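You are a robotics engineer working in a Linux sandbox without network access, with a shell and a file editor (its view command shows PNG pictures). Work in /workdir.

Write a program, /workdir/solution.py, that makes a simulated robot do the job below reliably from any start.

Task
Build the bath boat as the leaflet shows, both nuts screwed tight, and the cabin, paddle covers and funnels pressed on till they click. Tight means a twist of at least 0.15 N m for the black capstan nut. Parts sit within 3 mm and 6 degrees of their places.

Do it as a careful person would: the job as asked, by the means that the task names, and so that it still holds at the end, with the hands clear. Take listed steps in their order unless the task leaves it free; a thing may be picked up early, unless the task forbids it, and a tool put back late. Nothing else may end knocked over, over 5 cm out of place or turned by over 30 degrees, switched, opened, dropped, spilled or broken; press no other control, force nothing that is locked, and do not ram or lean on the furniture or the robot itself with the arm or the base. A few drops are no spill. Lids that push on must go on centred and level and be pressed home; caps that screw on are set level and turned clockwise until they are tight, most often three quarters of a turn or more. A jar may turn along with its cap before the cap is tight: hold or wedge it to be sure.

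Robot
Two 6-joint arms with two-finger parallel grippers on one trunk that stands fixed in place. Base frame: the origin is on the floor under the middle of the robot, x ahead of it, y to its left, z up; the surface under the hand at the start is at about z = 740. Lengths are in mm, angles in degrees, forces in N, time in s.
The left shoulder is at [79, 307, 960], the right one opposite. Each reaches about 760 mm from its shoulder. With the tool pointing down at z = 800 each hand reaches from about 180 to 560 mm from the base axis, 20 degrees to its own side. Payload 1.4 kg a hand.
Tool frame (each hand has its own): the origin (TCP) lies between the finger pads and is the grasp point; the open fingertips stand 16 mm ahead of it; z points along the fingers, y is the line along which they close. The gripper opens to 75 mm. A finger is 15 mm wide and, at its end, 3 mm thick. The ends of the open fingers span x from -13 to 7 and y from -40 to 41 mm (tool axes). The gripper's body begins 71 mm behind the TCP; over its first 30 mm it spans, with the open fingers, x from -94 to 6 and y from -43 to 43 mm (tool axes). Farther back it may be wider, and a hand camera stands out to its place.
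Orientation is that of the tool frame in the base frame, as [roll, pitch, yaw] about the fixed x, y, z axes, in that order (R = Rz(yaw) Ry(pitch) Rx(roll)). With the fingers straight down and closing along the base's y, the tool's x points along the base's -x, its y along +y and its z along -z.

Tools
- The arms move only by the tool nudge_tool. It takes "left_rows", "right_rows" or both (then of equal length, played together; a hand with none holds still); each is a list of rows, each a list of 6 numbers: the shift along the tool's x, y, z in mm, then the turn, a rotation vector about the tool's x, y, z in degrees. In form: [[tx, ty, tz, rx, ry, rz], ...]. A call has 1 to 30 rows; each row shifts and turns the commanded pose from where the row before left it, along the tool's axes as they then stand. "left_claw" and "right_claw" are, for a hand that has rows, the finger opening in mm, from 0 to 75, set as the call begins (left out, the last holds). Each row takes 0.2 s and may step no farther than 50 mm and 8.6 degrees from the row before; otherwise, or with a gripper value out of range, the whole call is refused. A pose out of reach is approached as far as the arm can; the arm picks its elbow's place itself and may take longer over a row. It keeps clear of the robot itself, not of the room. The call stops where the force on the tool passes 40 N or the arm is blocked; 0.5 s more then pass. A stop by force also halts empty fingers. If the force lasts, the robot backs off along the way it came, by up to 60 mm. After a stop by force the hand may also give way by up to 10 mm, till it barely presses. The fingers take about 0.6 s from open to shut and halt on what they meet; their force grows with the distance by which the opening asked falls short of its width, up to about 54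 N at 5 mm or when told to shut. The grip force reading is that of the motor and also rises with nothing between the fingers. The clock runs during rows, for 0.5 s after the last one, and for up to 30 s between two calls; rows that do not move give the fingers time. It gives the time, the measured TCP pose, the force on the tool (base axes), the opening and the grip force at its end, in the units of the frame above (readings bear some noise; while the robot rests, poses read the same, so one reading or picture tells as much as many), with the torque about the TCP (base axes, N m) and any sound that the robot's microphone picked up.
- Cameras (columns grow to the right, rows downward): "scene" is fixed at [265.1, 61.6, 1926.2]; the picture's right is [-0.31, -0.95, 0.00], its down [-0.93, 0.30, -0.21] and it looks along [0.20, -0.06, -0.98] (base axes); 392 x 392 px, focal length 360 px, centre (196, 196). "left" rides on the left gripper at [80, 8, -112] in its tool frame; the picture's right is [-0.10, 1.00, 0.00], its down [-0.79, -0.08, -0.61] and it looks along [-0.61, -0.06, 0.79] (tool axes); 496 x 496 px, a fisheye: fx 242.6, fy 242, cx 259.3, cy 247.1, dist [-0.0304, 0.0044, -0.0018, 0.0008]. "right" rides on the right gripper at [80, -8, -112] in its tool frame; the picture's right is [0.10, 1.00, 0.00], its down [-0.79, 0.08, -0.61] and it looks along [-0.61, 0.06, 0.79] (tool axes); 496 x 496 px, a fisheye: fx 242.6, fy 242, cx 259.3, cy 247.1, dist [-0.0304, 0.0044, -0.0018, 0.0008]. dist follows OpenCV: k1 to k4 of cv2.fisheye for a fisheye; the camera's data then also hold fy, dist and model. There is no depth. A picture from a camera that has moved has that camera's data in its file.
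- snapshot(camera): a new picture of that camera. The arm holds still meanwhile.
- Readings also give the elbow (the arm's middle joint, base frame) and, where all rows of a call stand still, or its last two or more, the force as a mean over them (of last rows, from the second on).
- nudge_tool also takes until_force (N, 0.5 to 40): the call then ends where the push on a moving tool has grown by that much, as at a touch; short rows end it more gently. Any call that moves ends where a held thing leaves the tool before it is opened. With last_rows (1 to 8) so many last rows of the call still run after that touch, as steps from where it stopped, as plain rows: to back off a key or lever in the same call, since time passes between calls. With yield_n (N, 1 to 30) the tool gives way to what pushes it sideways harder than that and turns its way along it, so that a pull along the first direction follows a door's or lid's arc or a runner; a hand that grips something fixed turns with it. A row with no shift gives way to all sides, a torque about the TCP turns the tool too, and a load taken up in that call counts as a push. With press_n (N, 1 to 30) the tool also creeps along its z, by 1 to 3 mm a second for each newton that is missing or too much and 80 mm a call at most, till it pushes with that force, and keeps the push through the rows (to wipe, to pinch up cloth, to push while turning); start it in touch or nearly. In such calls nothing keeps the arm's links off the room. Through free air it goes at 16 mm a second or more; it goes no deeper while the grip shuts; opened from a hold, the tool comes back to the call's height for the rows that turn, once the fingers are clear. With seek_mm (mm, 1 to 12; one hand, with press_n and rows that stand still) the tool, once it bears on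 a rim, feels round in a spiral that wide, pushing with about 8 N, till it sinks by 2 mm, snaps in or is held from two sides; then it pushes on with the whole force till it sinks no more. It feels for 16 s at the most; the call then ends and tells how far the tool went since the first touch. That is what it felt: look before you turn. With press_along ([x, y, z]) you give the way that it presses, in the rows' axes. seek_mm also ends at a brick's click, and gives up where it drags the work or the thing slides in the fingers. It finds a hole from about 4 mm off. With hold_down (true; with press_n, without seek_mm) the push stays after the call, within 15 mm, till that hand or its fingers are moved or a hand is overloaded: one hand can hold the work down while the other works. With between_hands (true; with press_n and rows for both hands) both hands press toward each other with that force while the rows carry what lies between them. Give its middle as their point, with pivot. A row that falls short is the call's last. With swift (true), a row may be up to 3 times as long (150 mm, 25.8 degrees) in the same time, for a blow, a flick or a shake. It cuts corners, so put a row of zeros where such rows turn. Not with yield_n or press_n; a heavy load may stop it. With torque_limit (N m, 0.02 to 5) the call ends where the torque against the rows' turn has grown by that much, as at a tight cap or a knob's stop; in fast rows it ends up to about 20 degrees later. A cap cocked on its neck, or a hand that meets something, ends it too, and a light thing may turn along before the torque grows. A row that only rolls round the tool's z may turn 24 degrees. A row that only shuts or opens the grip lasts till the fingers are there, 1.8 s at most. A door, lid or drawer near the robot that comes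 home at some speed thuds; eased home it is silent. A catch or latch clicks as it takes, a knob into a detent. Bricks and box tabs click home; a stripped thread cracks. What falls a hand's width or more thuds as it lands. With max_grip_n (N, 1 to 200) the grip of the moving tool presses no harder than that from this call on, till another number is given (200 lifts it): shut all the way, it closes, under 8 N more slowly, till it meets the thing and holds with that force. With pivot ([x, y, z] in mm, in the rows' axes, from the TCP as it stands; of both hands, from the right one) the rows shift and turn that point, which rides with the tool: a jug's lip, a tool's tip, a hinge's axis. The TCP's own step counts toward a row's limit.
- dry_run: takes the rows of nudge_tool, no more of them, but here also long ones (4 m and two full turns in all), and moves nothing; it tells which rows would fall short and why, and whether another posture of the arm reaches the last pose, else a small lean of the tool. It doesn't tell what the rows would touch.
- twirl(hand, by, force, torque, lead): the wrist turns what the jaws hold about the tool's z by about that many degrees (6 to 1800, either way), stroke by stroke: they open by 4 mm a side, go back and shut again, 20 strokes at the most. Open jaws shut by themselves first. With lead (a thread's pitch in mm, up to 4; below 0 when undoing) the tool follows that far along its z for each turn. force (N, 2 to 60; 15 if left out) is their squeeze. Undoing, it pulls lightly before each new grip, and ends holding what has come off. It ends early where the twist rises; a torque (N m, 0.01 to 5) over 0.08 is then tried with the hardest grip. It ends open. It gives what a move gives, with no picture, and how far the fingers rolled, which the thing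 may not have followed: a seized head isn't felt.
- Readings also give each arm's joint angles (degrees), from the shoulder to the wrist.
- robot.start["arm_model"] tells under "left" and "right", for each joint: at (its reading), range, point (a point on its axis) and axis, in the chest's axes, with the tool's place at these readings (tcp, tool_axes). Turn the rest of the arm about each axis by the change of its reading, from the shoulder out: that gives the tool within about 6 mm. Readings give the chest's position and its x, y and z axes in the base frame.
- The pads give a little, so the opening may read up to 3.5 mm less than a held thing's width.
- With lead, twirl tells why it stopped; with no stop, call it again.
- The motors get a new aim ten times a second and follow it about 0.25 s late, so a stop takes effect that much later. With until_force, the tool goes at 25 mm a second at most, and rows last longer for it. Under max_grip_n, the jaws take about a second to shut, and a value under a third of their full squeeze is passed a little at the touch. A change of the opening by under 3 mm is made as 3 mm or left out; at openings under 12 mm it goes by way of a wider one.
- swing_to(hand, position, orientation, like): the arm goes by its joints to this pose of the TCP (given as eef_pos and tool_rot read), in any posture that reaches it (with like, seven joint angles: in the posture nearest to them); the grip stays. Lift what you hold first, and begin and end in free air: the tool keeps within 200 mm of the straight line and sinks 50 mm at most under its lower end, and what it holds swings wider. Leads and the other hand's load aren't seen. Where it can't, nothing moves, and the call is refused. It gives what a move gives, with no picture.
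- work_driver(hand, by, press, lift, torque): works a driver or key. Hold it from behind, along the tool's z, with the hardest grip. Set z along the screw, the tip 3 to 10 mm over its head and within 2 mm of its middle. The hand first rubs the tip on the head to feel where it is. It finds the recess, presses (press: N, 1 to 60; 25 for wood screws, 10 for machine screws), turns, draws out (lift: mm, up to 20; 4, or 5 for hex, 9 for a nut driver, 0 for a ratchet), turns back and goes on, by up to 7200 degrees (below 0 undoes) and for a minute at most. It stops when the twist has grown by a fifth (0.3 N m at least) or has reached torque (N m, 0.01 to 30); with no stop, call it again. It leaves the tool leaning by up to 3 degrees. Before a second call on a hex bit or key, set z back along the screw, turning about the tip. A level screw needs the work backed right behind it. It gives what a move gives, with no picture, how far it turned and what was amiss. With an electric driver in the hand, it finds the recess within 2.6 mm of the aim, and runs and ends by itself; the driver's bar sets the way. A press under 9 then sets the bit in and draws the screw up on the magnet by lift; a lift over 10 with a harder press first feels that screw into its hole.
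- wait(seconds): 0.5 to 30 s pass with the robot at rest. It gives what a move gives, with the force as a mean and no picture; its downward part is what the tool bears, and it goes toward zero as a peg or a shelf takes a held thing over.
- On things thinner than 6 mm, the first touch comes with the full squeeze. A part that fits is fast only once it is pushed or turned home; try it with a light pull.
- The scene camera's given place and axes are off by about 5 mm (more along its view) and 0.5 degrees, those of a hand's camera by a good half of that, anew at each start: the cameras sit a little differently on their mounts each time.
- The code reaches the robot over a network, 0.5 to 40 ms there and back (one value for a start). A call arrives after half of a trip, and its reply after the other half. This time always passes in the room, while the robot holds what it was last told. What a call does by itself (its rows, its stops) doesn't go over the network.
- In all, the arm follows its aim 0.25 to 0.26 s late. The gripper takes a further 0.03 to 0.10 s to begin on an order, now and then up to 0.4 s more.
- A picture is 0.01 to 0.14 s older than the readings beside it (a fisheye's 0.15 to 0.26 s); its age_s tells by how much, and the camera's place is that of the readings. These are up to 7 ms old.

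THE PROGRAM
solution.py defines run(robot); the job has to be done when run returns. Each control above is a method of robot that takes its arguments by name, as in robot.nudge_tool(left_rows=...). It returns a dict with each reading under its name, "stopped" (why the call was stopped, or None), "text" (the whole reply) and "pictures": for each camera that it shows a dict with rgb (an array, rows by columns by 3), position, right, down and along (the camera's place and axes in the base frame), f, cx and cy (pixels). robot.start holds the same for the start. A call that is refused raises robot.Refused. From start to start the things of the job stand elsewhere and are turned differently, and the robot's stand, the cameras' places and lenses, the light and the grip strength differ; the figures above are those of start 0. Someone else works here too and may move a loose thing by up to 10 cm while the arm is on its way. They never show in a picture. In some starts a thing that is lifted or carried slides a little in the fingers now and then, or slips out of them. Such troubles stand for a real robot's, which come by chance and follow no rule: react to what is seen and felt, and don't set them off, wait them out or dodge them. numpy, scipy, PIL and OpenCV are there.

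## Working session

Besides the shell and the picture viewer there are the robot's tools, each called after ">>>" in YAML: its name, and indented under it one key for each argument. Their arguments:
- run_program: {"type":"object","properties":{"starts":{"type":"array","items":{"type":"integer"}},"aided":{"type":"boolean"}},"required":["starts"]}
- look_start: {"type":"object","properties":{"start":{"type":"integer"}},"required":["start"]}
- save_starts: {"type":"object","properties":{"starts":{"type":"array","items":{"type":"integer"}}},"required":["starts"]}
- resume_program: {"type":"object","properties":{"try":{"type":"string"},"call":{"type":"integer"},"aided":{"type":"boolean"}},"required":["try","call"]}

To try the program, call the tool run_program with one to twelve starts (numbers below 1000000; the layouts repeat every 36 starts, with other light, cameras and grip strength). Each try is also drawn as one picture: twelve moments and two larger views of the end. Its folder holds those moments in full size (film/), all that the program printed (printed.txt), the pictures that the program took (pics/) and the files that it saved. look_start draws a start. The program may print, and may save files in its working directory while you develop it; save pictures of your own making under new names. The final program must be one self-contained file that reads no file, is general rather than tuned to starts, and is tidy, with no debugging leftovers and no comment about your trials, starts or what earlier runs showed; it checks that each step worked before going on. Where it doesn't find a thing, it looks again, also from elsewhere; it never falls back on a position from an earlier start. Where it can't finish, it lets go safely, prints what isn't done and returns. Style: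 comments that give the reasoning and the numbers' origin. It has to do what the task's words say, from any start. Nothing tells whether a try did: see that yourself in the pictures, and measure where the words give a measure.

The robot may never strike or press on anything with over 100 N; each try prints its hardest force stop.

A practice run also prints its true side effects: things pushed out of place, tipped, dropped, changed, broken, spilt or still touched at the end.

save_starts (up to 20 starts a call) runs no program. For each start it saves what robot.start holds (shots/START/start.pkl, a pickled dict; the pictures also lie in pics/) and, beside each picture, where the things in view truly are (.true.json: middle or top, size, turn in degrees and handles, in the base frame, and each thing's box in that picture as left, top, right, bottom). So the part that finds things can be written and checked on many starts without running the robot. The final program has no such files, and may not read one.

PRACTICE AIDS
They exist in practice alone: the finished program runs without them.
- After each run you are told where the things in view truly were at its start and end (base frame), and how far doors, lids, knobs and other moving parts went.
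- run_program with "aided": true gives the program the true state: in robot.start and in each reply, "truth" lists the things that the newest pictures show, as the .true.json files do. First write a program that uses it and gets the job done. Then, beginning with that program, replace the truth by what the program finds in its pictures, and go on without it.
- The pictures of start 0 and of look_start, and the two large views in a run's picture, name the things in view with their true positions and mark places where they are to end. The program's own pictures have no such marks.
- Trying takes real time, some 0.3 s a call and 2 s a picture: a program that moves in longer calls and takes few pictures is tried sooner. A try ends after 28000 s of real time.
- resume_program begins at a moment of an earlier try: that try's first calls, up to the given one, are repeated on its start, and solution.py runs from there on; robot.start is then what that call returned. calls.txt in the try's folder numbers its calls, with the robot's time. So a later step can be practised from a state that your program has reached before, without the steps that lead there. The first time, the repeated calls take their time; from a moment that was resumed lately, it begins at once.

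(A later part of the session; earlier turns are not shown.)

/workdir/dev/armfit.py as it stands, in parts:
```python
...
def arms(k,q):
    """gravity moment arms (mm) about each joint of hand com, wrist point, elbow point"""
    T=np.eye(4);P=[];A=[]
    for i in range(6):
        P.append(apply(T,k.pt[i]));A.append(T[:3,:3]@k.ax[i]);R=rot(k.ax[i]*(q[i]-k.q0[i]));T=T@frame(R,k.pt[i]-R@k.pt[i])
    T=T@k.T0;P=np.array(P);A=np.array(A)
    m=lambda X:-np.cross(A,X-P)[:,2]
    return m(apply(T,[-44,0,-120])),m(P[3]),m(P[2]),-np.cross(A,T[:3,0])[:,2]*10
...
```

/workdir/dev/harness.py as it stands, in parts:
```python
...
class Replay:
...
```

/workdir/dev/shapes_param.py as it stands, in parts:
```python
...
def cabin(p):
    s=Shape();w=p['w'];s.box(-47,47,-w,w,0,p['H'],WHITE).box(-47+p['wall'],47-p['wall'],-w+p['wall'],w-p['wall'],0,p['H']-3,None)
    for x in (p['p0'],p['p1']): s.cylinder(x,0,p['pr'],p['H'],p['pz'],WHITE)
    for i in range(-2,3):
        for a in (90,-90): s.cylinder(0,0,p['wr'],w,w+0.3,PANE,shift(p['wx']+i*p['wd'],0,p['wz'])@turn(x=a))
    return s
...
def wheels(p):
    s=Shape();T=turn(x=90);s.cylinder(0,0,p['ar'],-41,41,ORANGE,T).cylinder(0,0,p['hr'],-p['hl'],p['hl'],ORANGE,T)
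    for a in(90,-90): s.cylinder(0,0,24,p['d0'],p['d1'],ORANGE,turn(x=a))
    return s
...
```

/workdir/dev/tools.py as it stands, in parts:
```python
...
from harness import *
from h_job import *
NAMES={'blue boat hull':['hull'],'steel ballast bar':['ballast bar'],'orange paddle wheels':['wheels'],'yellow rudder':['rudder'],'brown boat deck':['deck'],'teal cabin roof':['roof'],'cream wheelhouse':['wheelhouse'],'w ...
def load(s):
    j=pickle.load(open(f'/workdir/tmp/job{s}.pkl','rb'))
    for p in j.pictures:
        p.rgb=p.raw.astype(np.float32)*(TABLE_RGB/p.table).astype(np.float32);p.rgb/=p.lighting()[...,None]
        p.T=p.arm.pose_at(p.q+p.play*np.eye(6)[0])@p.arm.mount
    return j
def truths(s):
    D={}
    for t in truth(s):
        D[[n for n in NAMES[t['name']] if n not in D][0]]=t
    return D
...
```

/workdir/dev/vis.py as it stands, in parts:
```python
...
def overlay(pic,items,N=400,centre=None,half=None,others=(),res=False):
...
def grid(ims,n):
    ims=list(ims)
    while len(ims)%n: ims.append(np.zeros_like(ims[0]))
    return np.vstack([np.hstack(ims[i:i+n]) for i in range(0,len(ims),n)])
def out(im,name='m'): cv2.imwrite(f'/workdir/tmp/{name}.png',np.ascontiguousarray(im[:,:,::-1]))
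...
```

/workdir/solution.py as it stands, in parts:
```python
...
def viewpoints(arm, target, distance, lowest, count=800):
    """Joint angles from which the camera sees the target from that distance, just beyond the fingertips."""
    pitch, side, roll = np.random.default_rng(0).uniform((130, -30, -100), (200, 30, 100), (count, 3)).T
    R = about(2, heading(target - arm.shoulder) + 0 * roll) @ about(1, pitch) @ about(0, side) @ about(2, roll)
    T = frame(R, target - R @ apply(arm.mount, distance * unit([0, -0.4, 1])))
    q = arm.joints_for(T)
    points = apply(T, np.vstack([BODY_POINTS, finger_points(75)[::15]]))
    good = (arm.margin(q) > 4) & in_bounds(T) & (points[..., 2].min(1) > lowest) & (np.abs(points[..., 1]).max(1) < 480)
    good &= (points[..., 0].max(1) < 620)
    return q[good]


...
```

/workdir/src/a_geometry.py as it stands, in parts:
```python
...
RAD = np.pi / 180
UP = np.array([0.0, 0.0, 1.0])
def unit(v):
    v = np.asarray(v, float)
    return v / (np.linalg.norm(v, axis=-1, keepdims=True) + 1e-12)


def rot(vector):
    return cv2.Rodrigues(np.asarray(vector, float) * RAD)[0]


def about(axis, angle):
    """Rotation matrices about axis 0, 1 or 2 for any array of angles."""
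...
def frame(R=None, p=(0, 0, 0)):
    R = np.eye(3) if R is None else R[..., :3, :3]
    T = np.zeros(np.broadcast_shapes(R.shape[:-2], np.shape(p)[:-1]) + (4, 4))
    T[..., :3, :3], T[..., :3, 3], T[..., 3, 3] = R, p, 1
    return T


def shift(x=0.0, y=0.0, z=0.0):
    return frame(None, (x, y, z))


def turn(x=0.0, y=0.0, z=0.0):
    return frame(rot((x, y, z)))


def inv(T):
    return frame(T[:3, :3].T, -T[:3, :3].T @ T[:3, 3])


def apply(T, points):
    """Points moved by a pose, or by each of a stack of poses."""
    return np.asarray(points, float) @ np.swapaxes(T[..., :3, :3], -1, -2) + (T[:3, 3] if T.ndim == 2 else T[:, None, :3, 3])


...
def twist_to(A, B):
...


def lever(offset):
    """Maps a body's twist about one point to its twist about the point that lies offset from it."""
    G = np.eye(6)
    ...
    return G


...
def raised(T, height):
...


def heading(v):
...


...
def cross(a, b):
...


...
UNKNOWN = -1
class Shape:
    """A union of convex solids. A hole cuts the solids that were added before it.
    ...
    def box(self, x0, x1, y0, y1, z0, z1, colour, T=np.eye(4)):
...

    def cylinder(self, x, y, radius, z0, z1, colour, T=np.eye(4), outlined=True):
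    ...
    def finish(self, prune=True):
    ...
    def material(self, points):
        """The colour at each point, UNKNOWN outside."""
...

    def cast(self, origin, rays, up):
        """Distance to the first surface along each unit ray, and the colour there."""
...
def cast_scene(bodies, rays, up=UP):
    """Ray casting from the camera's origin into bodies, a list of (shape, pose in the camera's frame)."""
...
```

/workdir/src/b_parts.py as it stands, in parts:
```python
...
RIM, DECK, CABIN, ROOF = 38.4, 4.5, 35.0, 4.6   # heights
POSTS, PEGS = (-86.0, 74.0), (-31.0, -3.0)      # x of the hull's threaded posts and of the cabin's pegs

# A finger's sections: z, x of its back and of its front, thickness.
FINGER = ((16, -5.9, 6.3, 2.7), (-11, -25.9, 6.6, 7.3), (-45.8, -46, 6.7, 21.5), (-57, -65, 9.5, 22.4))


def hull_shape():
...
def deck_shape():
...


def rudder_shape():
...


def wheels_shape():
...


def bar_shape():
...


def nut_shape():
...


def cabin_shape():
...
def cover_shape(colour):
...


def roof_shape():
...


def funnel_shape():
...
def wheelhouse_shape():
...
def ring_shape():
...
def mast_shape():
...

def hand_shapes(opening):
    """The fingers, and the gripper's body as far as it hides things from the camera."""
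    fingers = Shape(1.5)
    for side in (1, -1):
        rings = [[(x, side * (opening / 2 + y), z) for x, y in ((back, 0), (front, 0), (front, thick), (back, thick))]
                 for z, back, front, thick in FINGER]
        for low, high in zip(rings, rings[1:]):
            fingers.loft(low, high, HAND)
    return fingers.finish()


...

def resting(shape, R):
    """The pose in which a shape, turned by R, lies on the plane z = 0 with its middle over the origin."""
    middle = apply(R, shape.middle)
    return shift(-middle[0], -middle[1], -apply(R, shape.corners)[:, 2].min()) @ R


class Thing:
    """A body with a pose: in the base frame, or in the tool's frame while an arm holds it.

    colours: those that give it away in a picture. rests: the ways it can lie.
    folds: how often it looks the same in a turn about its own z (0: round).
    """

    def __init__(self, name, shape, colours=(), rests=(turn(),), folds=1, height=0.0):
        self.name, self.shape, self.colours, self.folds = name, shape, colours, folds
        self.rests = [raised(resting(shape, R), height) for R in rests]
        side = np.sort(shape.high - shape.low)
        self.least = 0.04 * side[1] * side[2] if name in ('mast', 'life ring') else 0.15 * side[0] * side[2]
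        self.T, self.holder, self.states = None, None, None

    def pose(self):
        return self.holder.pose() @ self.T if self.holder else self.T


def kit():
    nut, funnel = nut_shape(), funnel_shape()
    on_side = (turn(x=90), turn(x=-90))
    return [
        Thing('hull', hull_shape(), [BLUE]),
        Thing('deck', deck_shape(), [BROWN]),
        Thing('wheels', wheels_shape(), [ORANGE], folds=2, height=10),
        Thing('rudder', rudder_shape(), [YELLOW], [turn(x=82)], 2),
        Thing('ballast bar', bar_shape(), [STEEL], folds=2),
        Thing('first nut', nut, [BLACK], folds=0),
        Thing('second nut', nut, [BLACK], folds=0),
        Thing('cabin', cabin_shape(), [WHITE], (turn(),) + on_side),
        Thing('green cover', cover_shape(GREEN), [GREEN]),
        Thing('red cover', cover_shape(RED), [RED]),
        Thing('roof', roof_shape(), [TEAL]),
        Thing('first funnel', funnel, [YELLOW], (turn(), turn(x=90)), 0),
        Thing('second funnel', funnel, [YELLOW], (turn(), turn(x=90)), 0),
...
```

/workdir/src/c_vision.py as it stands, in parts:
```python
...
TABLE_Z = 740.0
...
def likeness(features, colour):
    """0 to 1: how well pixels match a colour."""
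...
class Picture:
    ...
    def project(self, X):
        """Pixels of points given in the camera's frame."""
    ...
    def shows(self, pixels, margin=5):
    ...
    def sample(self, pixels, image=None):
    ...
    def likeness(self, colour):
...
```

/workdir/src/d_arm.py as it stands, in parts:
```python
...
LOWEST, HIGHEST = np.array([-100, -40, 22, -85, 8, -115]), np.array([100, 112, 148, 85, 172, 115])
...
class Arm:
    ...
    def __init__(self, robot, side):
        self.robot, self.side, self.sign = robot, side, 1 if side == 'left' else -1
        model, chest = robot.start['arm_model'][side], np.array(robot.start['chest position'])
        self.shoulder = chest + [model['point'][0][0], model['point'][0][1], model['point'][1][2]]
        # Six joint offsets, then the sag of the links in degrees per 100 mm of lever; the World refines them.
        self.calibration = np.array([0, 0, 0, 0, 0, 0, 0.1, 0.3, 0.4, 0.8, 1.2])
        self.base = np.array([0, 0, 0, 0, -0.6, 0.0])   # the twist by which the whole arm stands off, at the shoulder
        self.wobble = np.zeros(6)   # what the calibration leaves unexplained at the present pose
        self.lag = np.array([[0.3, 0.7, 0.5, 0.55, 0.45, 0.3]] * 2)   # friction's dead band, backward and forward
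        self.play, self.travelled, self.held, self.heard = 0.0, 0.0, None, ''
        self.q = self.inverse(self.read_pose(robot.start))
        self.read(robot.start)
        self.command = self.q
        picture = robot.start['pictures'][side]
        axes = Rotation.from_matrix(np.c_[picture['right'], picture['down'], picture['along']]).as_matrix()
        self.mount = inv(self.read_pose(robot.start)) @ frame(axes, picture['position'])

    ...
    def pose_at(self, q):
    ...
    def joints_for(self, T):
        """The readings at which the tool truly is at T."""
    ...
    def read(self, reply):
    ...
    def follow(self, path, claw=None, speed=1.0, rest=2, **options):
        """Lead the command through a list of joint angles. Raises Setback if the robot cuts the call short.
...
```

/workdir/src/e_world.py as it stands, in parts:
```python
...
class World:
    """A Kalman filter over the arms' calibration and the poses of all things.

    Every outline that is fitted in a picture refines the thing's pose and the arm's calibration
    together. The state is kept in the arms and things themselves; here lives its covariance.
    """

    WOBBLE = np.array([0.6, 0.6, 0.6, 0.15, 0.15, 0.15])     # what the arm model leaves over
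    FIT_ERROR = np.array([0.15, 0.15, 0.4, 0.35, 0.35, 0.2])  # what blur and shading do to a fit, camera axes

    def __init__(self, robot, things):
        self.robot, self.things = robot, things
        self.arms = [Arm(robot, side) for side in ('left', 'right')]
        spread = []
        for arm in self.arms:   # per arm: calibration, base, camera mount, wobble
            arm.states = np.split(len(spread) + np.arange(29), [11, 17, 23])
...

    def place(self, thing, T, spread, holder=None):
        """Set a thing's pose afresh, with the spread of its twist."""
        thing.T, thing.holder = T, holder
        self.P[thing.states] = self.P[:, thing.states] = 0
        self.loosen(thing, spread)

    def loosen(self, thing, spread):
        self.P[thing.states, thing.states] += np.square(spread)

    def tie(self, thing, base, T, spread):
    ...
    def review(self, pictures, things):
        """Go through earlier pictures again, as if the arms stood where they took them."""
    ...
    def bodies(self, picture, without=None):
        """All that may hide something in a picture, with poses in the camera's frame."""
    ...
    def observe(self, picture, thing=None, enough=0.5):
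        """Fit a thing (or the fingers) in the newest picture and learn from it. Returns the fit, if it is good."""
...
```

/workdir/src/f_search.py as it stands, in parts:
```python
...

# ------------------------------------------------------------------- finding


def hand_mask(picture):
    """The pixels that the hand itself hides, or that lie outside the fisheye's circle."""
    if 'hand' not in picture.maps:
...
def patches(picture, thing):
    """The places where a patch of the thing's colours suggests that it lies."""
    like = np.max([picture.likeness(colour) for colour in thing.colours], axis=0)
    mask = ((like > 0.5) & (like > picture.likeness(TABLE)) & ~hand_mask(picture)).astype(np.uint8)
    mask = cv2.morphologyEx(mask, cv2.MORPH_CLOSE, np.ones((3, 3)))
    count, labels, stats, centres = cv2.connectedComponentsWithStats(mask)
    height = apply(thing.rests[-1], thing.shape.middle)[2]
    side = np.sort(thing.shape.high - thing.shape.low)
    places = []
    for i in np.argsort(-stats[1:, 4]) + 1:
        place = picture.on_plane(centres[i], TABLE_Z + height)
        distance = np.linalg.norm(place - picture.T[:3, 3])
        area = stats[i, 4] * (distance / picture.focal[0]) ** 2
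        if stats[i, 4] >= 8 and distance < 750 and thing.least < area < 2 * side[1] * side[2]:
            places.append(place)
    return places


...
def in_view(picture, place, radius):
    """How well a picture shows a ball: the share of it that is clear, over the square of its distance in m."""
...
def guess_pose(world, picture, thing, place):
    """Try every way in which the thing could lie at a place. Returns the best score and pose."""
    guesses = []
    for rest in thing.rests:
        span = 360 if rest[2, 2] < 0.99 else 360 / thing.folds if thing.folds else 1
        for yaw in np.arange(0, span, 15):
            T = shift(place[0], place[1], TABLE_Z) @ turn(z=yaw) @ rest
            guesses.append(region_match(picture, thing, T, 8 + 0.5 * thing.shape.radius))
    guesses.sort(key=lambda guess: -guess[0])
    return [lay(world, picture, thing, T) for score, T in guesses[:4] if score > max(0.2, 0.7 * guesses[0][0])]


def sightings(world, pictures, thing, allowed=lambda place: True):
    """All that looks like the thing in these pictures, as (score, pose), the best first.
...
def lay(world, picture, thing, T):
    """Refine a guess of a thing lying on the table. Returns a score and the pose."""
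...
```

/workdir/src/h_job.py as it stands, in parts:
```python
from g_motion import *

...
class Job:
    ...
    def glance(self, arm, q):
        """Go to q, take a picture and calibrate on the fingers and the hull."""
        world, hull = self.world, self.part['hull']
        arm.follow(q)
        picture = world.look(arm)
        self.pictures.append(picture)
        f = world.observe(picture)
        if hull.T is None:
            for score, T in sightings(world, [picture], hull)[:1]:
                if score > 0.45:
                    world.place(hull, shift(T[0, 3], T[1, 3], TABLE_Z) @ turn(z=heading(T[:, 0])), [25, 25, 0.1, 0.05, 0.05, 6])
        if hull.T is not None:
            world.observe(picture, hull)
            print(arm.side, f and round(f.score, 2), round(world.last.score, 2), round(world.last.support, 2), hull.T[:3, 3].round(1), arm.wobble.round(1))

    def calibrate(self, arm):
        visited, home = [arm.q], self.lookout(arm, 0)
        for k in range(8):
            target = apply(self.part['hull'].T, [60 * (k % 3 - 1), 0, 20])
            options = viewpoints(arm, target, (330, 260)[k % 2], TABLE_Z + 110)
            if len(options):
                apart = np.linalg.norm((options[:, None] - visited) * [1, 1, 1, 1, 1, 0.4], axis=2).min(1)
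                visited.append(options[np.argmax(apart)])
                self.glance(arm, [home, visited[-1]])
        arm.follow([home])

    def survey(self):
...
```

View /workdir/tmp/m.png

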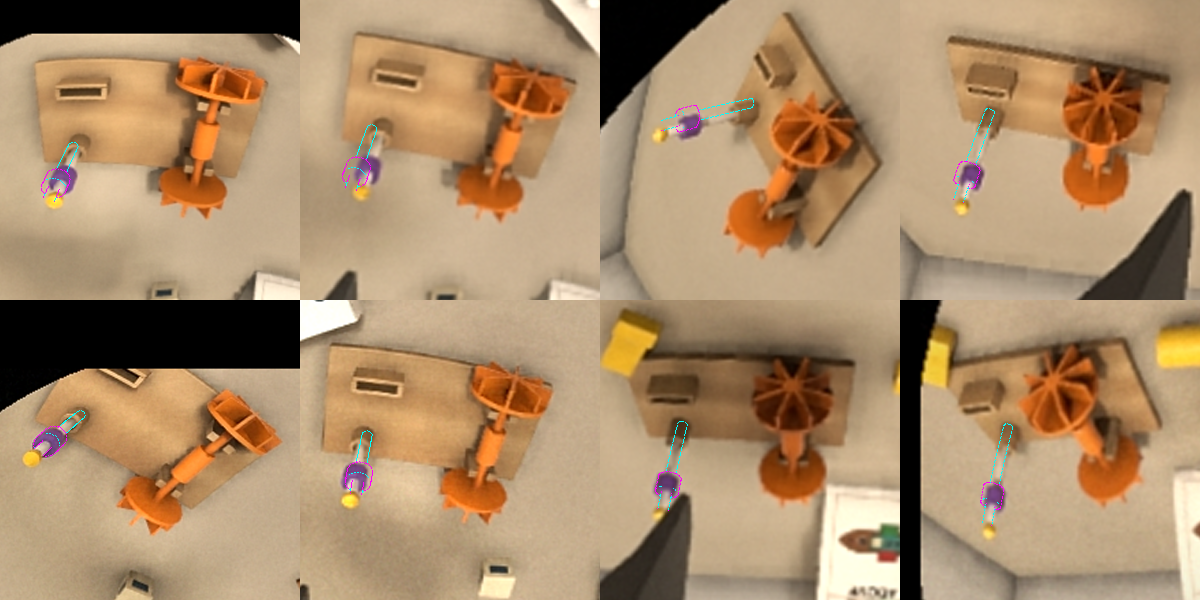

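```bash
cd /workdir/dev && export OMP_NUM_THREADS=1 && cat > t_n.py <<'E'
from tools import *
def holder_shape():
    s=Shape(1.5).box(-33,108,-36,36,0,8,WOOD)
    for y in (-25,25):
        s.box(-9,9,y-3,y+3,8,40,WOOD).box(-4,4,y-3,y+3,31,40,None)
    s.cylinder(84.2,25,7.3,8,22,WOOD).cylinder(84.2,25,4.1,8,22,None)
    s.box(69,99,-25.5,-14.5,8,26,WOOD).box(72,96,-22.5,-17.5,8,26,None)
    return s.finish()
H=holder_shape()
ims=[]
for s in (1,11,16):
    j=load(s);TR=truths(s);c=(np.array(TR['wheels']['centre'])*2+TR['mast']['centre'])/3
    q=np.array([in_view(p,c,60) for p in j.pictures])
    T=shift(*TR['wheels']['centre'][:2],740)@turn(z=TR['mast']['yaw'])
    for i in np.argsort(-q)[:2]:
        p=j.pictures[i];W=j.part['wheels'].shape
        sc,Tw=lay(j.world,p,j.part['wheels'],raised(T,34));Th=raised(Tw,-34)
        px=p.project(apply(inv(p.T),c));h=85*242/np.linalg.norm(c-p.T[:3,3])
        ims.append(overlay(p,[(H,inv(p.T)@Th)],440,px,h,others=[(W,inv(p.T)@Tw)]));print(sc)
out(grid(ims,3))
E
python3 t_n.py
```

```text
0.5526241104182741
0.56998571969293
0.5426008321525194
0.5470684519049078
0.6885240323012608
0.5524817148583213
```

View /workdir/tmp/m.png

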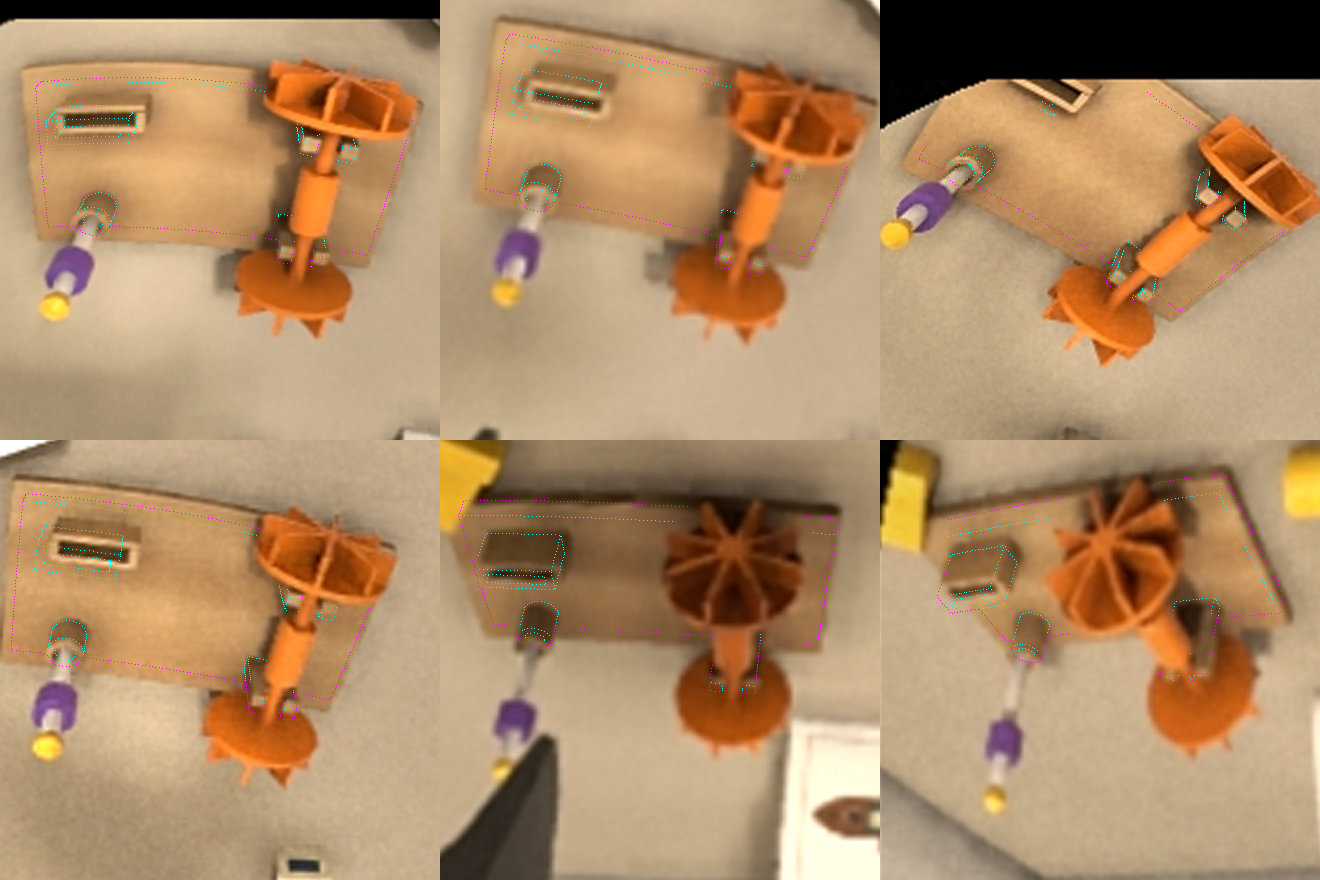

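```bash
cd /workdir && python3 - <<'E'
import re
s=open('src/b_parts.py').read()
s=s[:s.index('def resting(')]
s=s.replace('''def hand_shapes(opening):''','''def holder_shape():
    """The wooden stand of the wheels and the mast, with its origin on the table under the wheels."""
    s = Shape(1.5).box(-38, 113, -41, 41, 0, 8, WOOD).box(68, 98, -26, -15, 8, 26, WOOD)
    for y in (-25, 25):
        s.box(-10, 10, y - 3, y + 3, 8, 40, WOOD).box(-4, 4, y - 3, y + 3, 31, 40, None)
    return s.cylinder(*SOCKET, 7.3, 8, 22, WOOD).cylinder(*SOCKET, 4.1, 8, 22, None).finish()


def hand_shapes(opening):''')
s=s.replace('''

# A finger's sections''','''SOCKET = (84.2, 25.0)                           # where the mast stands on the wooden holder

# A finger's sections''')
s+='''def resting(shape, R):
    """The pose in which a shape, turned by R, lies on the plane z = 0 with its middle over the origin."""
    middle = apply(R, shape.middle)
    return shift(-middle[0], -middle[1], -apply(R, shape.corners)[:, 2].min()) @ R


class Thing:
    """A body with a pose: in the base frame, or in the tool's frame while an arm holds it.

    colours: those that give it away in a picture. rests: the ways it can be laid down.
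    folds: how often it looks the same in a turn about its own z (0: round). perch: its height on the holder.
    pinches: where the fingers can take it, as (middle, the axis they close along, width, how poor a hold that is).
    """

    def __init__(self, name, shape, colours=(), pinches=(), rests=(turn(),), folds=1, perch=0.0):
        self.name, self.shape, self.colours, self.pinches, self.folds = name, shape, colours, pinches, folds
        self.rests = [resting(shape, R) for R in rests]
        self.stands = self.rests + [raised(resting(shape, turn()), perch)] * (perch > 0)
        self.symmetries = np.array([turn(z=angle) for angle in np.arange(0, 360, 360 / (folds or 24))])
        if name == 'wheels':
            self.symmetries = np.array([turn(y=angle) @ S for angle in range(0, 360, 15) for S in self.symmetries])
        side = np.sort(shape.high - shape.low)
        self.least = 0.04 * side[1] * side[2] if name in ('mast', 'life ring') else 0.15 * side[0] * side[2]
        self.T, self.holder, self.states = None, None, None

    def pose(self):
        return self.holder.pose() @ self.T if self.holder else self.T

    def middle(self):
        return apply(self.pose(), self.shape.middle)


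def kit():
    X, Y, Z = 0, 1, 2
    on_side = (turn(), turn(x=90), turn(x=-90))
    nut = nut_shape(), [BLACK], [((0, 0, 13), X, 26, 0)]
    funnel = funnel_shape(), [YELLOW], [((0, 0, 31), X, 21.2, 0), ((0, 0, 21), Z, 42, 1)], on_side[:2]
    cover = [((0, 10.7, 11), X, 56, 0), ((0, 0, 11), Y, 36.5, 0.3)]
    return [
        Thing('hull', hull_shape(), [BLUE], [((x, y, 30), Y, 4, 0) for x in (-26, 6) for y in (-35, 35)]),
        Thing('deck', deck_shape(), [BROWN],
              [((-8, 0, 13), Y, 30, 0)] + [((-10.2, y, 11), X, 35.2, 2) for y in (-29.3, 29.3)]),
        Thing('wheels', wheels_shape(), [ORANGE], [((0, 0, 0), X, 12.8, 0)], folds=2, perch=10),
        Thing('rudder', rudder_shape(), [YELLOW], [((0, 1.5, 41), X, 27, 0)], [turn(x=82)], 2),
        Thing('cabin', cabin_shape(), [WHITE], [((0, 0, 28), Y, 39, 0), ((-17, 0, 45), X, 35.4, 1)]
              + [((15, y, CABIN / 2), Z, CABIN, 1) for y in (-14, 14)], on_side),
        Thing('green cover', cover_shape(GREEN), [GREEN], cover),
        Thing('red cover', cover_shape(RED), [RED], cover),
        Thing('roof', roof_shape(), [TEAL], [((31.6, 0, 12), axis, 20.2, 0) for axis in (X, Y)]),
        Thing('first nut', *nut, folds=0),
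        Thing('second nut', *nut, folds=0),
        Thing('first funnel', *funnel, folds=0),
        Thing('second funnel', *funnel, folds=0),
        Thing('life ring', ring_shape(), [RED], [((0, 0, 5.1), X, 35, 0)], folds=0),
        Thing('mast', mast_shape(), [PURPLE], [((0, 0, 51.3), X, 16, 0)], [turn(x=85)], 0, perch=8),
        Thing('ballast bar', bar_shape(), [STEEL], [((0, 0, 15), Y, 17.6, 0), ((0, 0, 15), X, 50, 0.5)], folds=2),
        Thing('wheelhouse', wheelhouse_shape(), [CREAM], [((0, 0, 25), X, 31, 0)], folds=4),
        Thing('holder', holder_shape())]


class Slot:
    """Where a part belongs: its pose on the part below, and how far it slides down to get there."""

    def __init__(self, part, base, T, depth):
        self.part, self.base, self.T, self.depth = part, base, T, depth


# The leaflet's steps, in its order.
SLOTS = (
    Slot('rudder', 'hull', shift(-166, 0, RIM - 35.3), 35.3),
    Slot('wheels', 'hull', shift(-10, 0, 29.3), 10),
    Slot('ballast bar', 'hull', shift(31.3, 0, 3.2), 5.4),
    Slot('deck', 'hull', shift(z=RIM), 20.8),
    Slot('first nut', 'hull', shift(POSTS[0], 0, RIM + DECK), 16.3),
    Slot('second nut', 'hull', shift(POSTS[1], 0, RIM + DECK), 16.3),
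    Slot('cabin', 'deck', shift(-5, 0, DECK), 12.5),
    Slot('green cover', 'deck', shift(-10.2, -40, DECK), 8.6),
    Slot('red cover', 'deck', shift(-10.2, 40, DECK) @ turn(z=180), 8.6),
    Slot('roof', 'cabin', shift(z=CABIN), 18),
    Slot('first funnel', 'cabin', shift(PEGS[0], 0, CABIN + ROOF), 13.4),
    Slot('second funnel', 'cabin', shift(PEGS[1], 0, CABIN + ROOF), 13.4),
    Slot('wheelhouse', 'roof', shift(31.6, 0, ROOF), 10.8),
    Slot('life ring', 'deck', shift(-127, 0, DECK), 12),
    Slot('mast', 'deck', shift(112, 0, DECK), 14))
'''
open('src/b_parts.py','w').write(s)

s=open('src/f_search.py').read()
s=s.replace("apply(thing.rests[-1], thing.shape.middle)","apply(thing.stands[-1], thing.shape.middle)").replace("for rest in thing.rests:","for rest in thing.stands:")
s+='''

def laid_flat(thing, T):
    """The pose nearest to T in which the thing rests."""
    def misfit(pose):
        return np.linalg.norm(twist_to(T, pose)[2:])
    options = []
    for rest in thing.stands:
        for S in thing.symmetries:
            M = T[:3, :3] @ (rest @ S)[:3, :3].T
            yaw = heading((M[0, 0] + M[1, 1], M[1, 0] - M[0, 1]))
            options.append(shift(*apply(T, thing.shape.middle)[:2], TABLE_Z) @ turn(z=yaw) @ rest @ S)
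    return min(options, key=misfit)


def footprint(thing, T):
    return cv2.convexHull(apply(T, thing.shape.corners)[:, :2].astype(np.float32))


def gap_to(outline, place):
    """How far a place lies outside a convex outline (negative: inside)."""
    return -cv2.pointPolygonTest(outline, (float(place[0]), float(place[1])), True)


def assign(world, pictures, things, allowed=lambda place: True):
    """Give each of these things the best of its sightings that no other thing has taken."""
    taken = [footprint(thing, thing.T) for thing in world.things if thing.T is not None and not thing.holder]

    def free(place):
        return allowed(place) and all(gap_to(outline, place) > 3 for outline in taken)
    found = {}
    for thing in things:   # twins share their shape, and so their sightings
        if thing.shape not in found:
            found[thing.shape] = sightings(world, pictures, thing, free)
    options = [(score, thing, T) for thing in things for score, T in found[thing.shape]]
    for score, thing, T in sorted(options, key=lambda option: -option[0]):
        if score > 0.27 and thing.T is None and free(apply(T, thing.shape.middle)):
            world.place(thing, laid_flat(thing, T), LYING)
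            taken.append(footprint(thing, thing.T))
'''
s=s.replace('''# ------------------------------------------------------------------- finding

''','''# ------------------------------------------------------------------- finding

LYING = np.array([4, 4, 0.2, 0.3, 0.3, 5])   # the spread of a pose on the table that isn't refined yet

''')
open('src/f_search.py','w').write(s)

s=open('src/e_world.py').read()
s=s.replace('''    def place(self, thing, T, spread, holder=None):
        """Set a thing's pose afresh, with the spread of its twist."""
        thing.T, thing.holder = T, holder
        self.P[thing.states] = self.P[:, thing.states] = 0
        self.loosen(thing, spread)

    def loosen(self, thing, spread):
        self.P[thing.states, thing.states] += np.square(spread)
''','''    def place(self, thing, T, spread, holder=None, pivot=None):
        """Set a thing's pose afresh, with the spread of its twist."""
        thing.T, thing.holder = T, holder
        self.P[thing.states] = self.P[:, thing.states] = 0
        self.loosen(thing, spread, pivot)

    def loosen(self, thing, spread, pivot=None):
        """Allow for a twist about the pivot, or about the thing's middle."""
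        G = lever(thing.T[:3, 3] - (apply(thing.T, thing.shape.middle) if pivot is None else pivot)) * spread
        self.P[np.ix_(thing.states, thing.states)] += G @ G.T
''').replace("WOBBLE = np.array([0.6, 0.6, 0.6, 0.15, 0.15, 0.15]) ","WOBBLE = np.array([0.9, 0.9, 0.8, 0.2, 0.2, 0.2])    ")
open('src/e_world.py','w').write(s)
s=open('src/d_arm.py').read()
s=s.replace("[0, 0, 0, 0, -0.6, 0.0]","[0, 0, 0, 0, -0.9, 0.0]")
open('src/d_arm.py','w').write(s)
E
cat > src/g_motion.py <<'E'
from f_search import *

# -------------------------------------------------------------------- motion

SHELF = 145     # the hand keeps this far ahead, off the shelf under the robot's chest
CELL, CORNER, GRID = 2.0, np.array([100.0, -760.0]), (400, 760)   # the map of the table


def finger_points():
    """Points all over the shut fingers, closest together near their tips."""
    z = np.array([16, 13, 10, 6, 2, -3, -8, -14, -20, -27, -34, -41, -49, -57, -68.0])
    sections = np.array(FINGER)[::-1]
    back, front, thick = (np.interp(z, sections[:, 0], sections[:, k]) for k in (1, 2, 3))
    return np.vstack([np.c_[back + a * (front - back), side * (0.01 + b * thick), z]
                      for side in (1, -1) for a in (0, 0.33, 0.67, 1) for b in (0, 1)])


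def body_points():
    """Points on the gripper's body and on its camera, which stands out by 15 mm beyond its lens."""
    def skin(low, high, step):
        grid = np.stack(np.meshgrid(*[np.linspace(a, b, int((b - a) / step) + 2) for a, b in zip(low, high)]), -1).reshape(-1, 3)
        return grid[((grid == low) | (grid == high)).any(1)]
    camera = apply(shift(80, 0, -112) @ turn(y=-37.7), skin((-17, -28, -25), (17, 28, 5), 20))
    return np.vstack([skin((-94, -46, -205), (8, 46, -71), 30), camera])


FINGER_POINTS, BODY_POINTS = finger_points(), body_points()


def fingers_at(T, opening):
    """The fingers' points for a stack of poses, with one opening or one for each."""
    spread = np.sign(FINGER_POINTS[:, 1:2]) * np.reshape(opening, (-1, 1, 1)) / 2
    return apply(T, FINGER_POINTS) + spread * T[:, None, :3, 1]


def cells(points):
    index = np.rint((points[..., :2] - CORNER) / CELL).astype(int)
    return np.clip(index[..., 0], 0, GRID[0] - 1), np.clip(index[..., 1], 0, GRID[1] - 1)


def grown(image, mm):
    size = 2 * int(mm / CELL) + 1
    return cv2.dilate(image, cv2.getStructuringElement(cv2.MORPH_ELLIPSE, (size, size)))


def convex_region(points):
    mask = np.zeros(GRID, np.uint8)
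    return cv2.fillConvexPoly(mask, cv2.convexHull(np.stack(cells(points)[::-1], -1).astype(np.int32)), 1)


def depth_in(mask):
    """How far each cell lies inside a region, in mm."""
    return CELL * cv2.distanceTransform(mask.astype(np.uint8), cv2.DIST_L2, 5)


class Relief:
    """The heights of these things over the table's map; endless outside the room."""

    def __init__(self, things, room):
        self.height = np.full(GRID, TABLE_Z, np.float32)
        for thing in things:
            i, j = cells(apply(thing.T, thing.shape.corners))
            i, j = np.mgrid[i.min():i.max() + 1, j.min():j.max() + 1].reshape(2, -1)
            eye, R = thing.middle() + 1e5 * UP, thing.T[:3, :3]
            rays = unit(np.c_[CORNER + CELL * np.c_[i, j], 0 * i + TABLE_Z] - eye)
            top = eye[2] + rays[:, 2] * thing.shape.cast(apply(inv(thing.T), eye), rays @ R, UP @ R)[0]
            self.height[i, j] = np.maximum(self.height[i, j], top)
        self.room, self.grown = room, {mm: grown(self.height, mm) for mm in (2, 6, 14)}

    def over(self, points, margin):
        """The least height of each set of points over whatever lies within the margin beside them."""
        return (points[..., 2] - self.grown[margin][cells(points)]).min(-1)

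    def admits(self, arm, T):
        """For a stack of poses: whether the gripper's body is clear of things, walls and the other hand."""
        points = apply(T, BODY_POINTS)
        inside = self.room[cells(points)] & (points[..., 0] > SHELF) & (arm.sign * points[..., 1] > -260)
        return inside.all(-1) & (self.over(points, 14) > 5)


def travel(arm, relief, goal, claw=None):
    """Go to a pose: up as far as the things along the way call for, across by the joints, and down."""
    start, end = arm.q, arm.joints_for(goal)
    count = int(np.abs((end - start) * [1, 1, 1, 1, 1, 0.6]).max() / 3.5) + 2
    T = arm.pose_at(np.linspace(start, end, count))
    points = [apply(T, BODY_POINTS), fingers_at(T, arm.opening)]
    if arm.held:
        points.append(apply(T @ arm.held.T, arm.held.shape.edges[::4, :3] if len(arm.held.shape.edges) else arm.held.shape.corners))
    points = np.concatenate(points, axis=1)
    lowest, lack = points[..., 2].min(1), 20 - relief.over(points, 14)
    lift = np.maximum((lowest + lack).max() - lowest, 0) * (lack.max() > 0)
    T[1:-1, 0, 3] += np.maximum(SHELF + 10 - points[1:-1, :, 0].min(1), 0)

    def upright(pose, height):
        return [raised(pose, h) for h in np.linspace(0, height, int(height / 20) + 2)]
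    poses = upright(T[0], lift[0])[1:] + [raised(*pair) for pair in zip(T[1:-1], lift[1:-1])] + upright(T[-1], lift[-1])[::-1]
    arm.follow(np.clip(arm.joints_for(np.array(poses)), LOWEST, HIGHEST), claw, speed=0.7 if arm.held else 1.0)


def viewpoints(arm, target, distance, count=800):
    """Tool poses from which the camera sees the target from that distance, just beyond the fingertips."""
    pitch, side, roll = np.random.default_rng(0).uniform((125, -30, -100), (200, 30, 100), (count, 3)).T
    R = about(2, heading(target - arm.shoulder) + 0 * roll) @ about(1, pitch) @ about(0, side) @ about(2, roll)
    T = frame(R, target - R @ apply(arm.mount, distance * unit([0, -0.4, 1])))
    return T[arm.margin(arm.joints_for(T)) > 4]
E
cat > src/h_plan.py <<'E'
from g_motion import *

# ------------------------------------------------------------------ planning

BACK_OFF = 60.0    # the hand comes and goes along its fingers over this length
REGRASP = 3.0      # the cost of taking a part once more; a lean of 45 degrees costs 1


class Grips:
    """All the ways to hold a thing: the tool's poses in the thing's frame, the pinches, and what each costs."""

    def __init__(self, thing):
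        rows = []
        for middle, axis, width, cost in thing.pinches:
            closing = np.eye(3)[axis]
            for sign in (1, -1) if thing.folds == 1 or axis == 2 or any(middle[:2]) else (1,):
                for angle in range(0, 360, 10) if thing.name != 'wheels' else (0, 10, 20, 30, 330, 340, 350):
                    along = rot(angle * closing) @ (-UP if axis != 2 else np.array([1.0, 0, 0]))
                    R = np.c_[np.cross(sign * closing, along), sign * closing, along]
                    for depth, shallow in ((8, 0), (5, 0.3), (2.5, 0.8)):   # of the fingertips beyond the pinch's middle
                        T = frame(R, middle + along * (depth - 16))
                        swept = fingers_at(T @ frame(None, np.outer(np.arange(-1, 30, 2.5), -UP)), width + 2)
                        if (thing.shape.material(swept.reshape(-1, 3)) == UNKNOWN).all():
                            rows.append((T, middle, width, cost + shallow))
        self.poses, self.middles, self.widths, self.costs = (np.array(column) for column in zip(*rows))


def hold_costs(arm, relief, T, opening, most_lean=55):
    """What it costs to work at each of a stack of tool poses: infinite where it can't be done."""
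    cost, opening = np.full(len(T), np.inf), np.minimum(opening + np.zeros(len(T)), 75)
    lean = np.arccos(np.clip(-T[:, 2, 2], -1, 1)) / RAD
    tips = T[:, 2, 3] + 16 * T[:, 2, 2] - 6 * np.abs(T[:, 2, 0]) - (opening / 2 + 3) * np.abs(T[:, 2, 1])
    k = np.flatnonzero((lean < most_lean) & (tips > TABLE_Z + 0.8))
    back = T[k] @ shift(z=-BACK_OFF)
    joints = arm.joints_for(np.stack([T[k], back, raised(T[k], 45)]))
    margin = arm.margin(joints).min(0)
    k, back, margin = k[margin > 3], back[margin > 3], margin[margin > 3]
    free = relief.admits(arm, T[k]) & relief.admits(arm, back)
    k, back, margin = k[free], back[free], margin[free]
    points = np.concatenate([fingers_at(pose, opening[k]) for pose in (T[k], (T[k] + back) / 2, back)], axis=1)
    sight = unit(T[k, :3, :3] @ (arm.mount[:3, 3] - [0, 0, 16]))[:, 2]   # the steeper the view, the better it aims
    cost[k] = ((lean[k] / 45) ** 2 + 2 * np.maximum(1 - margin / 20, 0) ** 2 + 2 * (1 - sight) ** 2
               + 0.6 * (relief.over(points, 6) < 0.8) + np.where(relief.over(points, 2) < 0.8, np.inf, 0))
    return cost


def stop_costs(arm, relief, thing, grips, poses, play=14, most_lean=55):
    """For each pose of a thing and each grip: the cost at the best of the poses that look the same, and which that is."""
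    T = (poses[:, None] @ thing.symmetries)[:, :, None] @ grips.poses
    opening = np.broadcast_to(grips.widths + play, T.shape[:3]).ravel()
    cost = hold_costs(arm, relief, T.reshape(-1, 4, 4), opening, most_lean).reshape(T.shape[:3])
    return cost.min(1), cost.argmin(1)
E
cat > dev/t_o.py <<'E'
from tools import *
from h_plan import *
for t in kit()[:-1]:
    t0=time.time();g=Grips(t);print(t.name,len(g.poses),len(t.symmetries),round(time.time()-t0,1),end=' | ')
E
git mv 2>/dev/null; mv src/h_job.py src/j_job.py; sed -i 's/from g_motion import/from h_plan import/' src/j_job.py; sed -i 's/from h_job import/from j_job import/' dev/*.py; cd dev; export OMP_NUM_THREADS=1; python3 t_o.py
```

```text
hull 346 1 1.7 | deck 90 1 1.1 | wheels 15 48 0.0 | rudder 216 2 0.1 | cabin 610 1 1.9 | green cover 351 1 0.2 | red cover 351 1 0.2 | roof 81 1 0.3 | first nut 108 24 0.1 | second nut 108 24 0.1 | first funnel 324 24 0.2 | second funnel 324 24 0.2 | life ring 108 24 0.3 | mast 108 24 0.1 | ballast bar 216 2 0.0 | wheelhouse 108 4 0.1 | 
```

```bash
cd /workdir && python3 - <<'E'
s=open('src/h_plan.py').read()
s=s.replace('''            for sign in (1, -1) if thing.folds == 1 or axis == 2 or any(middle[:2]) else (1,):
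                for angle in range(0, 360, 10) if thing.name != 'wheels' else (0, 10, 20, 30, 330, 340, 350):
''','''            # The thing's symmetries supply what is left out here.
            for sign in (1, -1) if thing.folds == 1 or axis == 2 or any(middle[:2]) else (1,):
                for angle in (0,) if axis == 2 and not thing.folds else range(0, 360, 10):
''').replace('''                        if (thing.shape.material(swept.reshape(-1, 3)) == UNKNOWN).all():
''','''                        body = np.abs(apply(T, BODY_POINTS) - shape.middle) - (shape.high - shape.low) / 2
                        if (shape.material(swept.reshape(-1, 3)) == UNKNOWN).all() and body.max(1).min() > 10:
''').replace("        rows = []\n","        rows, shape = [], thing.shape\n")
s+='''

class Table:
    """What is known of the table: the room that the hands may use, and the ground that parts may be laid on."""

    def __init__(self, world, pictures):
        self.world = world
        things = [thing for thing in world.things if thing.T is not None]
        corners = np.vstack([apply(thing.T, thing.shape.corners) for thing in things])
        # The walls look like the table, so they aren't seen. No part lies nearer to one than 95 mm.
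        self.room = grown(convex_region(np.vstack([corners] + [arm.shoulder for arm in world.arms])), 80) > 0
        i, j = np.mgrid[2:GRID[0]:4, 2:GRID[1]:4]
        points = np.stack([CORNER[0] + CELL * i, CORNER[1] + CELL * j, 0 * i + TABLE_Z], -1).reshape(-1, 3)
        votes, count = np.zeros((2, len(points)))
        for picture in pictures:
            P = apply(inv(picture.T), points)
            pixels, distance = picture.project(P), np.linalg.norm(P, axis=1)
            k = np.flatnonzero(picture.shows(pixels) & (distance < 600))
            k = k[~np.isfinite(cast_scene(world.bodies(picture), unit(P[k]))[0])]
            votes[k] += picture.sample(pixels[k], picture.likeness(TABLE)) / distance[k] ** 2
            count[k] += 1 / distance[k] ** 2
        bare, other = (np.kron(x.reshape(i.shape), np.ones((4, 4))) > 0 for x in (votes > 0.5 * count, votes < 0.5 * count))
        covered = grown((Relief(things, self.room).height > TABLE_Z).astype(np.uint8), 16) > 0
        ground = bare | (convex_region(corners) > 0) & (covered | ~other)
        ground = cv2.morphologyEx(ground.astype(np.uint8), cv2.MORPH_CLOSE, np.ones((9, 9)))
        self.ground = (ground > 0) & (depth_in(self.room) > 40)
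        self.reserved = np.zeros(GRID, bool)   # where the boat is to be built

    def relief(self, without=None):
        return Relief([thing for thing in self.world.things
                       if thing.T is not None and not thing.holder and thing is not without], self.room)

    def stages(self, thing, relief):
        """Poses in which a thing can be laid down, at some twenty roomy places within easy reach."""
        space = depth_in(self.ground & ~self.reserved & (relief.height <= TABLE_Z)) - thing.shape.radius
        i, j = np.nonzero(space[::4, ::4] > 12)
        places = CORNER + 4 * CELL * np.c_[i, j]
        far = np.array([np.linalg.norm(places - arm.shoulder[:2], axis=1) for arm in self.world.arms])
        cost = (np.abs(far.min(0) - 370) + 0.3 * far.max(0)) / 100 - np.minimum(space[4 * i, 4 * j], 45) / 15
        poses = []
        for _ in range(20):
            if len(cost) == 0:
                break
            best = places[np.argmin(cost)]
            poses += [shift(*best, TABLE_Z) @ turn(z=yaw) @ rest for rest in thing.rests
                      for yaw in (range(0, 360, 30) if thing.folds or rest[2, 2] < 0.99 else (0,))]
            apart = np.linalg.norm(places - best, axis=1) > 60
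            places, cost = places[apart], cost[apart]
        return np.array(poses).reshape(-1, 4, 4)


class Route:
    """The cheapest way for a thing to its goal, with either arm, laying it down and taking it anew where that pays.

    Without a goal, any free place on the table will do.
    """

    def __init__(self, table, thing, grips, goal=None, most_lean=55):
        self.thing, self.grips, self.goal, self.most_lean = thing, grips, goal, most_lean
        self.arms, self.relief = table.world.arms, table.relief(without=thing)
        self.stages, self.onward = np.zeros((0, 4, 4)), np.zeros(0)
        # The cost that remains once an arm holds the thing by a grip
        self.remaining = np.array([self.goal_costs(arm, grips)[0] for arm in self.arms])
        if thing.holder or self.first_hold()[0] > REGRASP + 1.5:
            self.stages = table.stages(thing, self.relief)
            cost = np.array([self.stage_costs(arm, grips)[0] for arm in self.arms])   # by arm, stage and grip
            for _ in range(3):
                self.onward = (cost + (grips.costs + self.remaining)[:, None]).min((0, 2)) + REGRASP
                self.onward = self.onward if goal is not None else np.zeros(len(self.stages))
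                self.remaining = np.minimum(self.remaining, (cost + self.onward[:, None]).min(1, initial=np.inf))

    def goal_costs(self, arm, grips):
        if self.goal is None:
            return np.full((2, len(grips.poses)), np.inf)
        cost, symmetry = stop_costs(arm, self.relief, self.thing, grips, self.goal[None], 8, self.most_lean)
        return 1.5 * cost[0] + grips.costs, symmetry[0]

    def stage_costs(self, arm, grips):
        parts = [stop_costs(arm, self.relief, self.thing, grips, poses) for poses in np.array_split(self.stages, 20)]
        return [np.concatenate(column) for column in zip(*parts)]

    def first_hold(self):
        """The whole cost, the arm, the grip's number and the symmetry that it is taken at."""
        cost, symmetry = zip(*[stop_costs(arm, self.relief, self.thing, self.grips, self.thing.T[None]) for arm in self.arms])
        total = np.concatenate(cost) + self.grips.costs + self.remaining
        side, k = np.unravel_index(np.argmin(total), total.shape)
        return total[side, k], self.arms[side], k, self.thing.symmetries[symmetry[side][0, k]]
'''
open('src/h_plan.py','w').write(s)
s=open('src/j_job.py').read()
s=s.replace("        f = world.observe(picture)\n","        world.observe(picture)\n")
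s=s[:s.index("            print(arm.side, f and")]+s[s.index("\n    def calibrate"):]
s=s.replace('''            options = viewpoints(arm, target, (330, 260)[k % 2], TABLE_Z + 110)
''','''            T = viewpoints(arm, target, (330, 260)[k % 2])
            x, y, z = np.concatenate([apply(T, BODY_POINTS), fingers_at(T, 75)], axis=1).T
            # The room isn't known yet, but this box over the middle of the table is free.
            options = arm.joints_for(T[((x > SHELF) & (x < 620) & (np.abs(y) < 480) & (z > TABLE_Z + 110)).all(0)])
''')
s+='''
    def take_stock(self):
        """Find all parts in the survey's pictures. The small pale ones come last: they resemble patches of the cabin."""
        world, part = self.world, self.part
        pale = [part['ballast bar'], part['wheelhouse']]
        assign(world, self.pictures, [thing for thing in self.things if thing.T is None and thing.colours and thing not in pale])
        assign(world, self.pictures, pale)
        if part['wheels'].T is not None and part['mast'].T is not None:
            wheels, mast = part['wheels'].middle(), part['mast'].middle()
            T = shift(*wheels[:2], TABLE_Z) @ turn(z=heading(mast - wheels) - heading(SOCKET))
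            world.place(part['holder'], T, LYING)
        world.review(self.pictures, [thing for thing in self.things if thing.T is not None and thing.colours])
        self.table = Table(world, self.pictures)
'''
open('src/j_job.py','w').write(s)
s=open('src/g_motion.py').read()
s=s.replace("(125, -30, -100)","(130, -30, -100)")
open('src/g_motion.py','w').write(s)
E
cat > dev/t_f.py <<'E'
from tools import *
ims=[]
for s in map(int,sys.argv[1:]):
    j=Job(Replay(f'013_start{s}'));t0=time.time();j.survey();t1=time.time();j.take_stock();TR=truths(s)
    print('==',s,round(t1-t0),round(time.time()-t1))
    for th in j.things[:-1]:
        if th.T is None: print(th.name,'MISSING',end='|');continue
        c=[np.array(t['centre']) for n,t in TR.items() if n.split()[-1]==th.name.split()[-1]]
        print(th.name[-6:],min([th.middle()-x for x in c],key=np.linalg.norm).round().astype(int) if c else None,end='|')
    H=j.table.relief().height
    im=np.dstack([j.table.room*90+(H-740)*3,j.table.ground*120+(H-740)*2,(H>740)*200]).clip(0,255).astype(np.uint8)[::-1,::-1]
    ims.append(im)
    j.robot=j.world.robot=None
    for a in j.world.arms: a.robot=None
    for p in j.pictures: p.maps={};p.rgb=None
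    pickle.dump(j,open(f'/workdir/tmp/job{s}.pkl','wb'))
out(grid(ims,2))
E
cd dev; export OMP_NUM_THREADS=1 OPENBLAS_NUM_THREADS=1; python3 t_f.py 1 8 11 16
```

```text
== 1 13 28
hull [-6  4  0]|deck [-6  6 -1]|wheels [-3  6  0]|rudder [-3  4  0]|cabin [-3  4  0]| cover [-5  4  0]| cover [-8  5  0]|roof [-7  5  0]|st nut [-9  5  0]|nd nut [-6  3  0]|funnel [-2  6 -1]|funnel [-2  5  0]|e ring [-6  3  0]|mast [-3  6  1]|st bar [-4  3  0]|lhouse [-5  6  0]|== 8 13 29
hull [5 2 0]|deck [ 6  0 -1]|wheels [5 1 0]|rudder [4 2 0]|cabin [ 5  2 -1]| cover [6 2 0]| cover [6 2 0]|roof [7 1 0]|st nut [6 2 0]|nd nut [7 2 0]|funnel [ 4  2 -1]|funnel [ 4  2 -1]|e ring [6 3 0]|mast [4 0 1]|st bar [5 2 0]|lhouse [2 4 0]|== 11 11 21
hull [ 3 -2  0]|deck [ 4 -2 -1]|wheels [ 1 -1 -1]|rudder [ 1 -1  0]|cabin [ 1  0 -1]| cover [ 5 -1  0]| cover [ 5 -3  0]|roof [ 5 -2  0]|st nut [ 4 -1  0]|nd nut [ 4 -2  0]|funnel [ 2 -1 -1]|funnel [ 0 -2  0]|e ring [ 5 -1  0]|mast [ 1 -2  1]|st bar [2 0 0]|lhouse [ 1 -3  0]|== 16 11 22
hull [0 2 0]|deck [-1  3 -1]|wheels [ 17  -7 -10]|rudder [ 4  3 -4]|cabin [2 2 0]| cover [-3  2  0]| cover [-3  3  0]|roof [-2  4 -1]|st nut [0 1 0]|nd nut [0 1 0]|funnel [ 1  4 -1]|funnel [ 1  3 -1]|e ring [-2  2  0]|mast [3 3 1]|st bar [-1  2  0]|lhouse [0 3 0]|
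```

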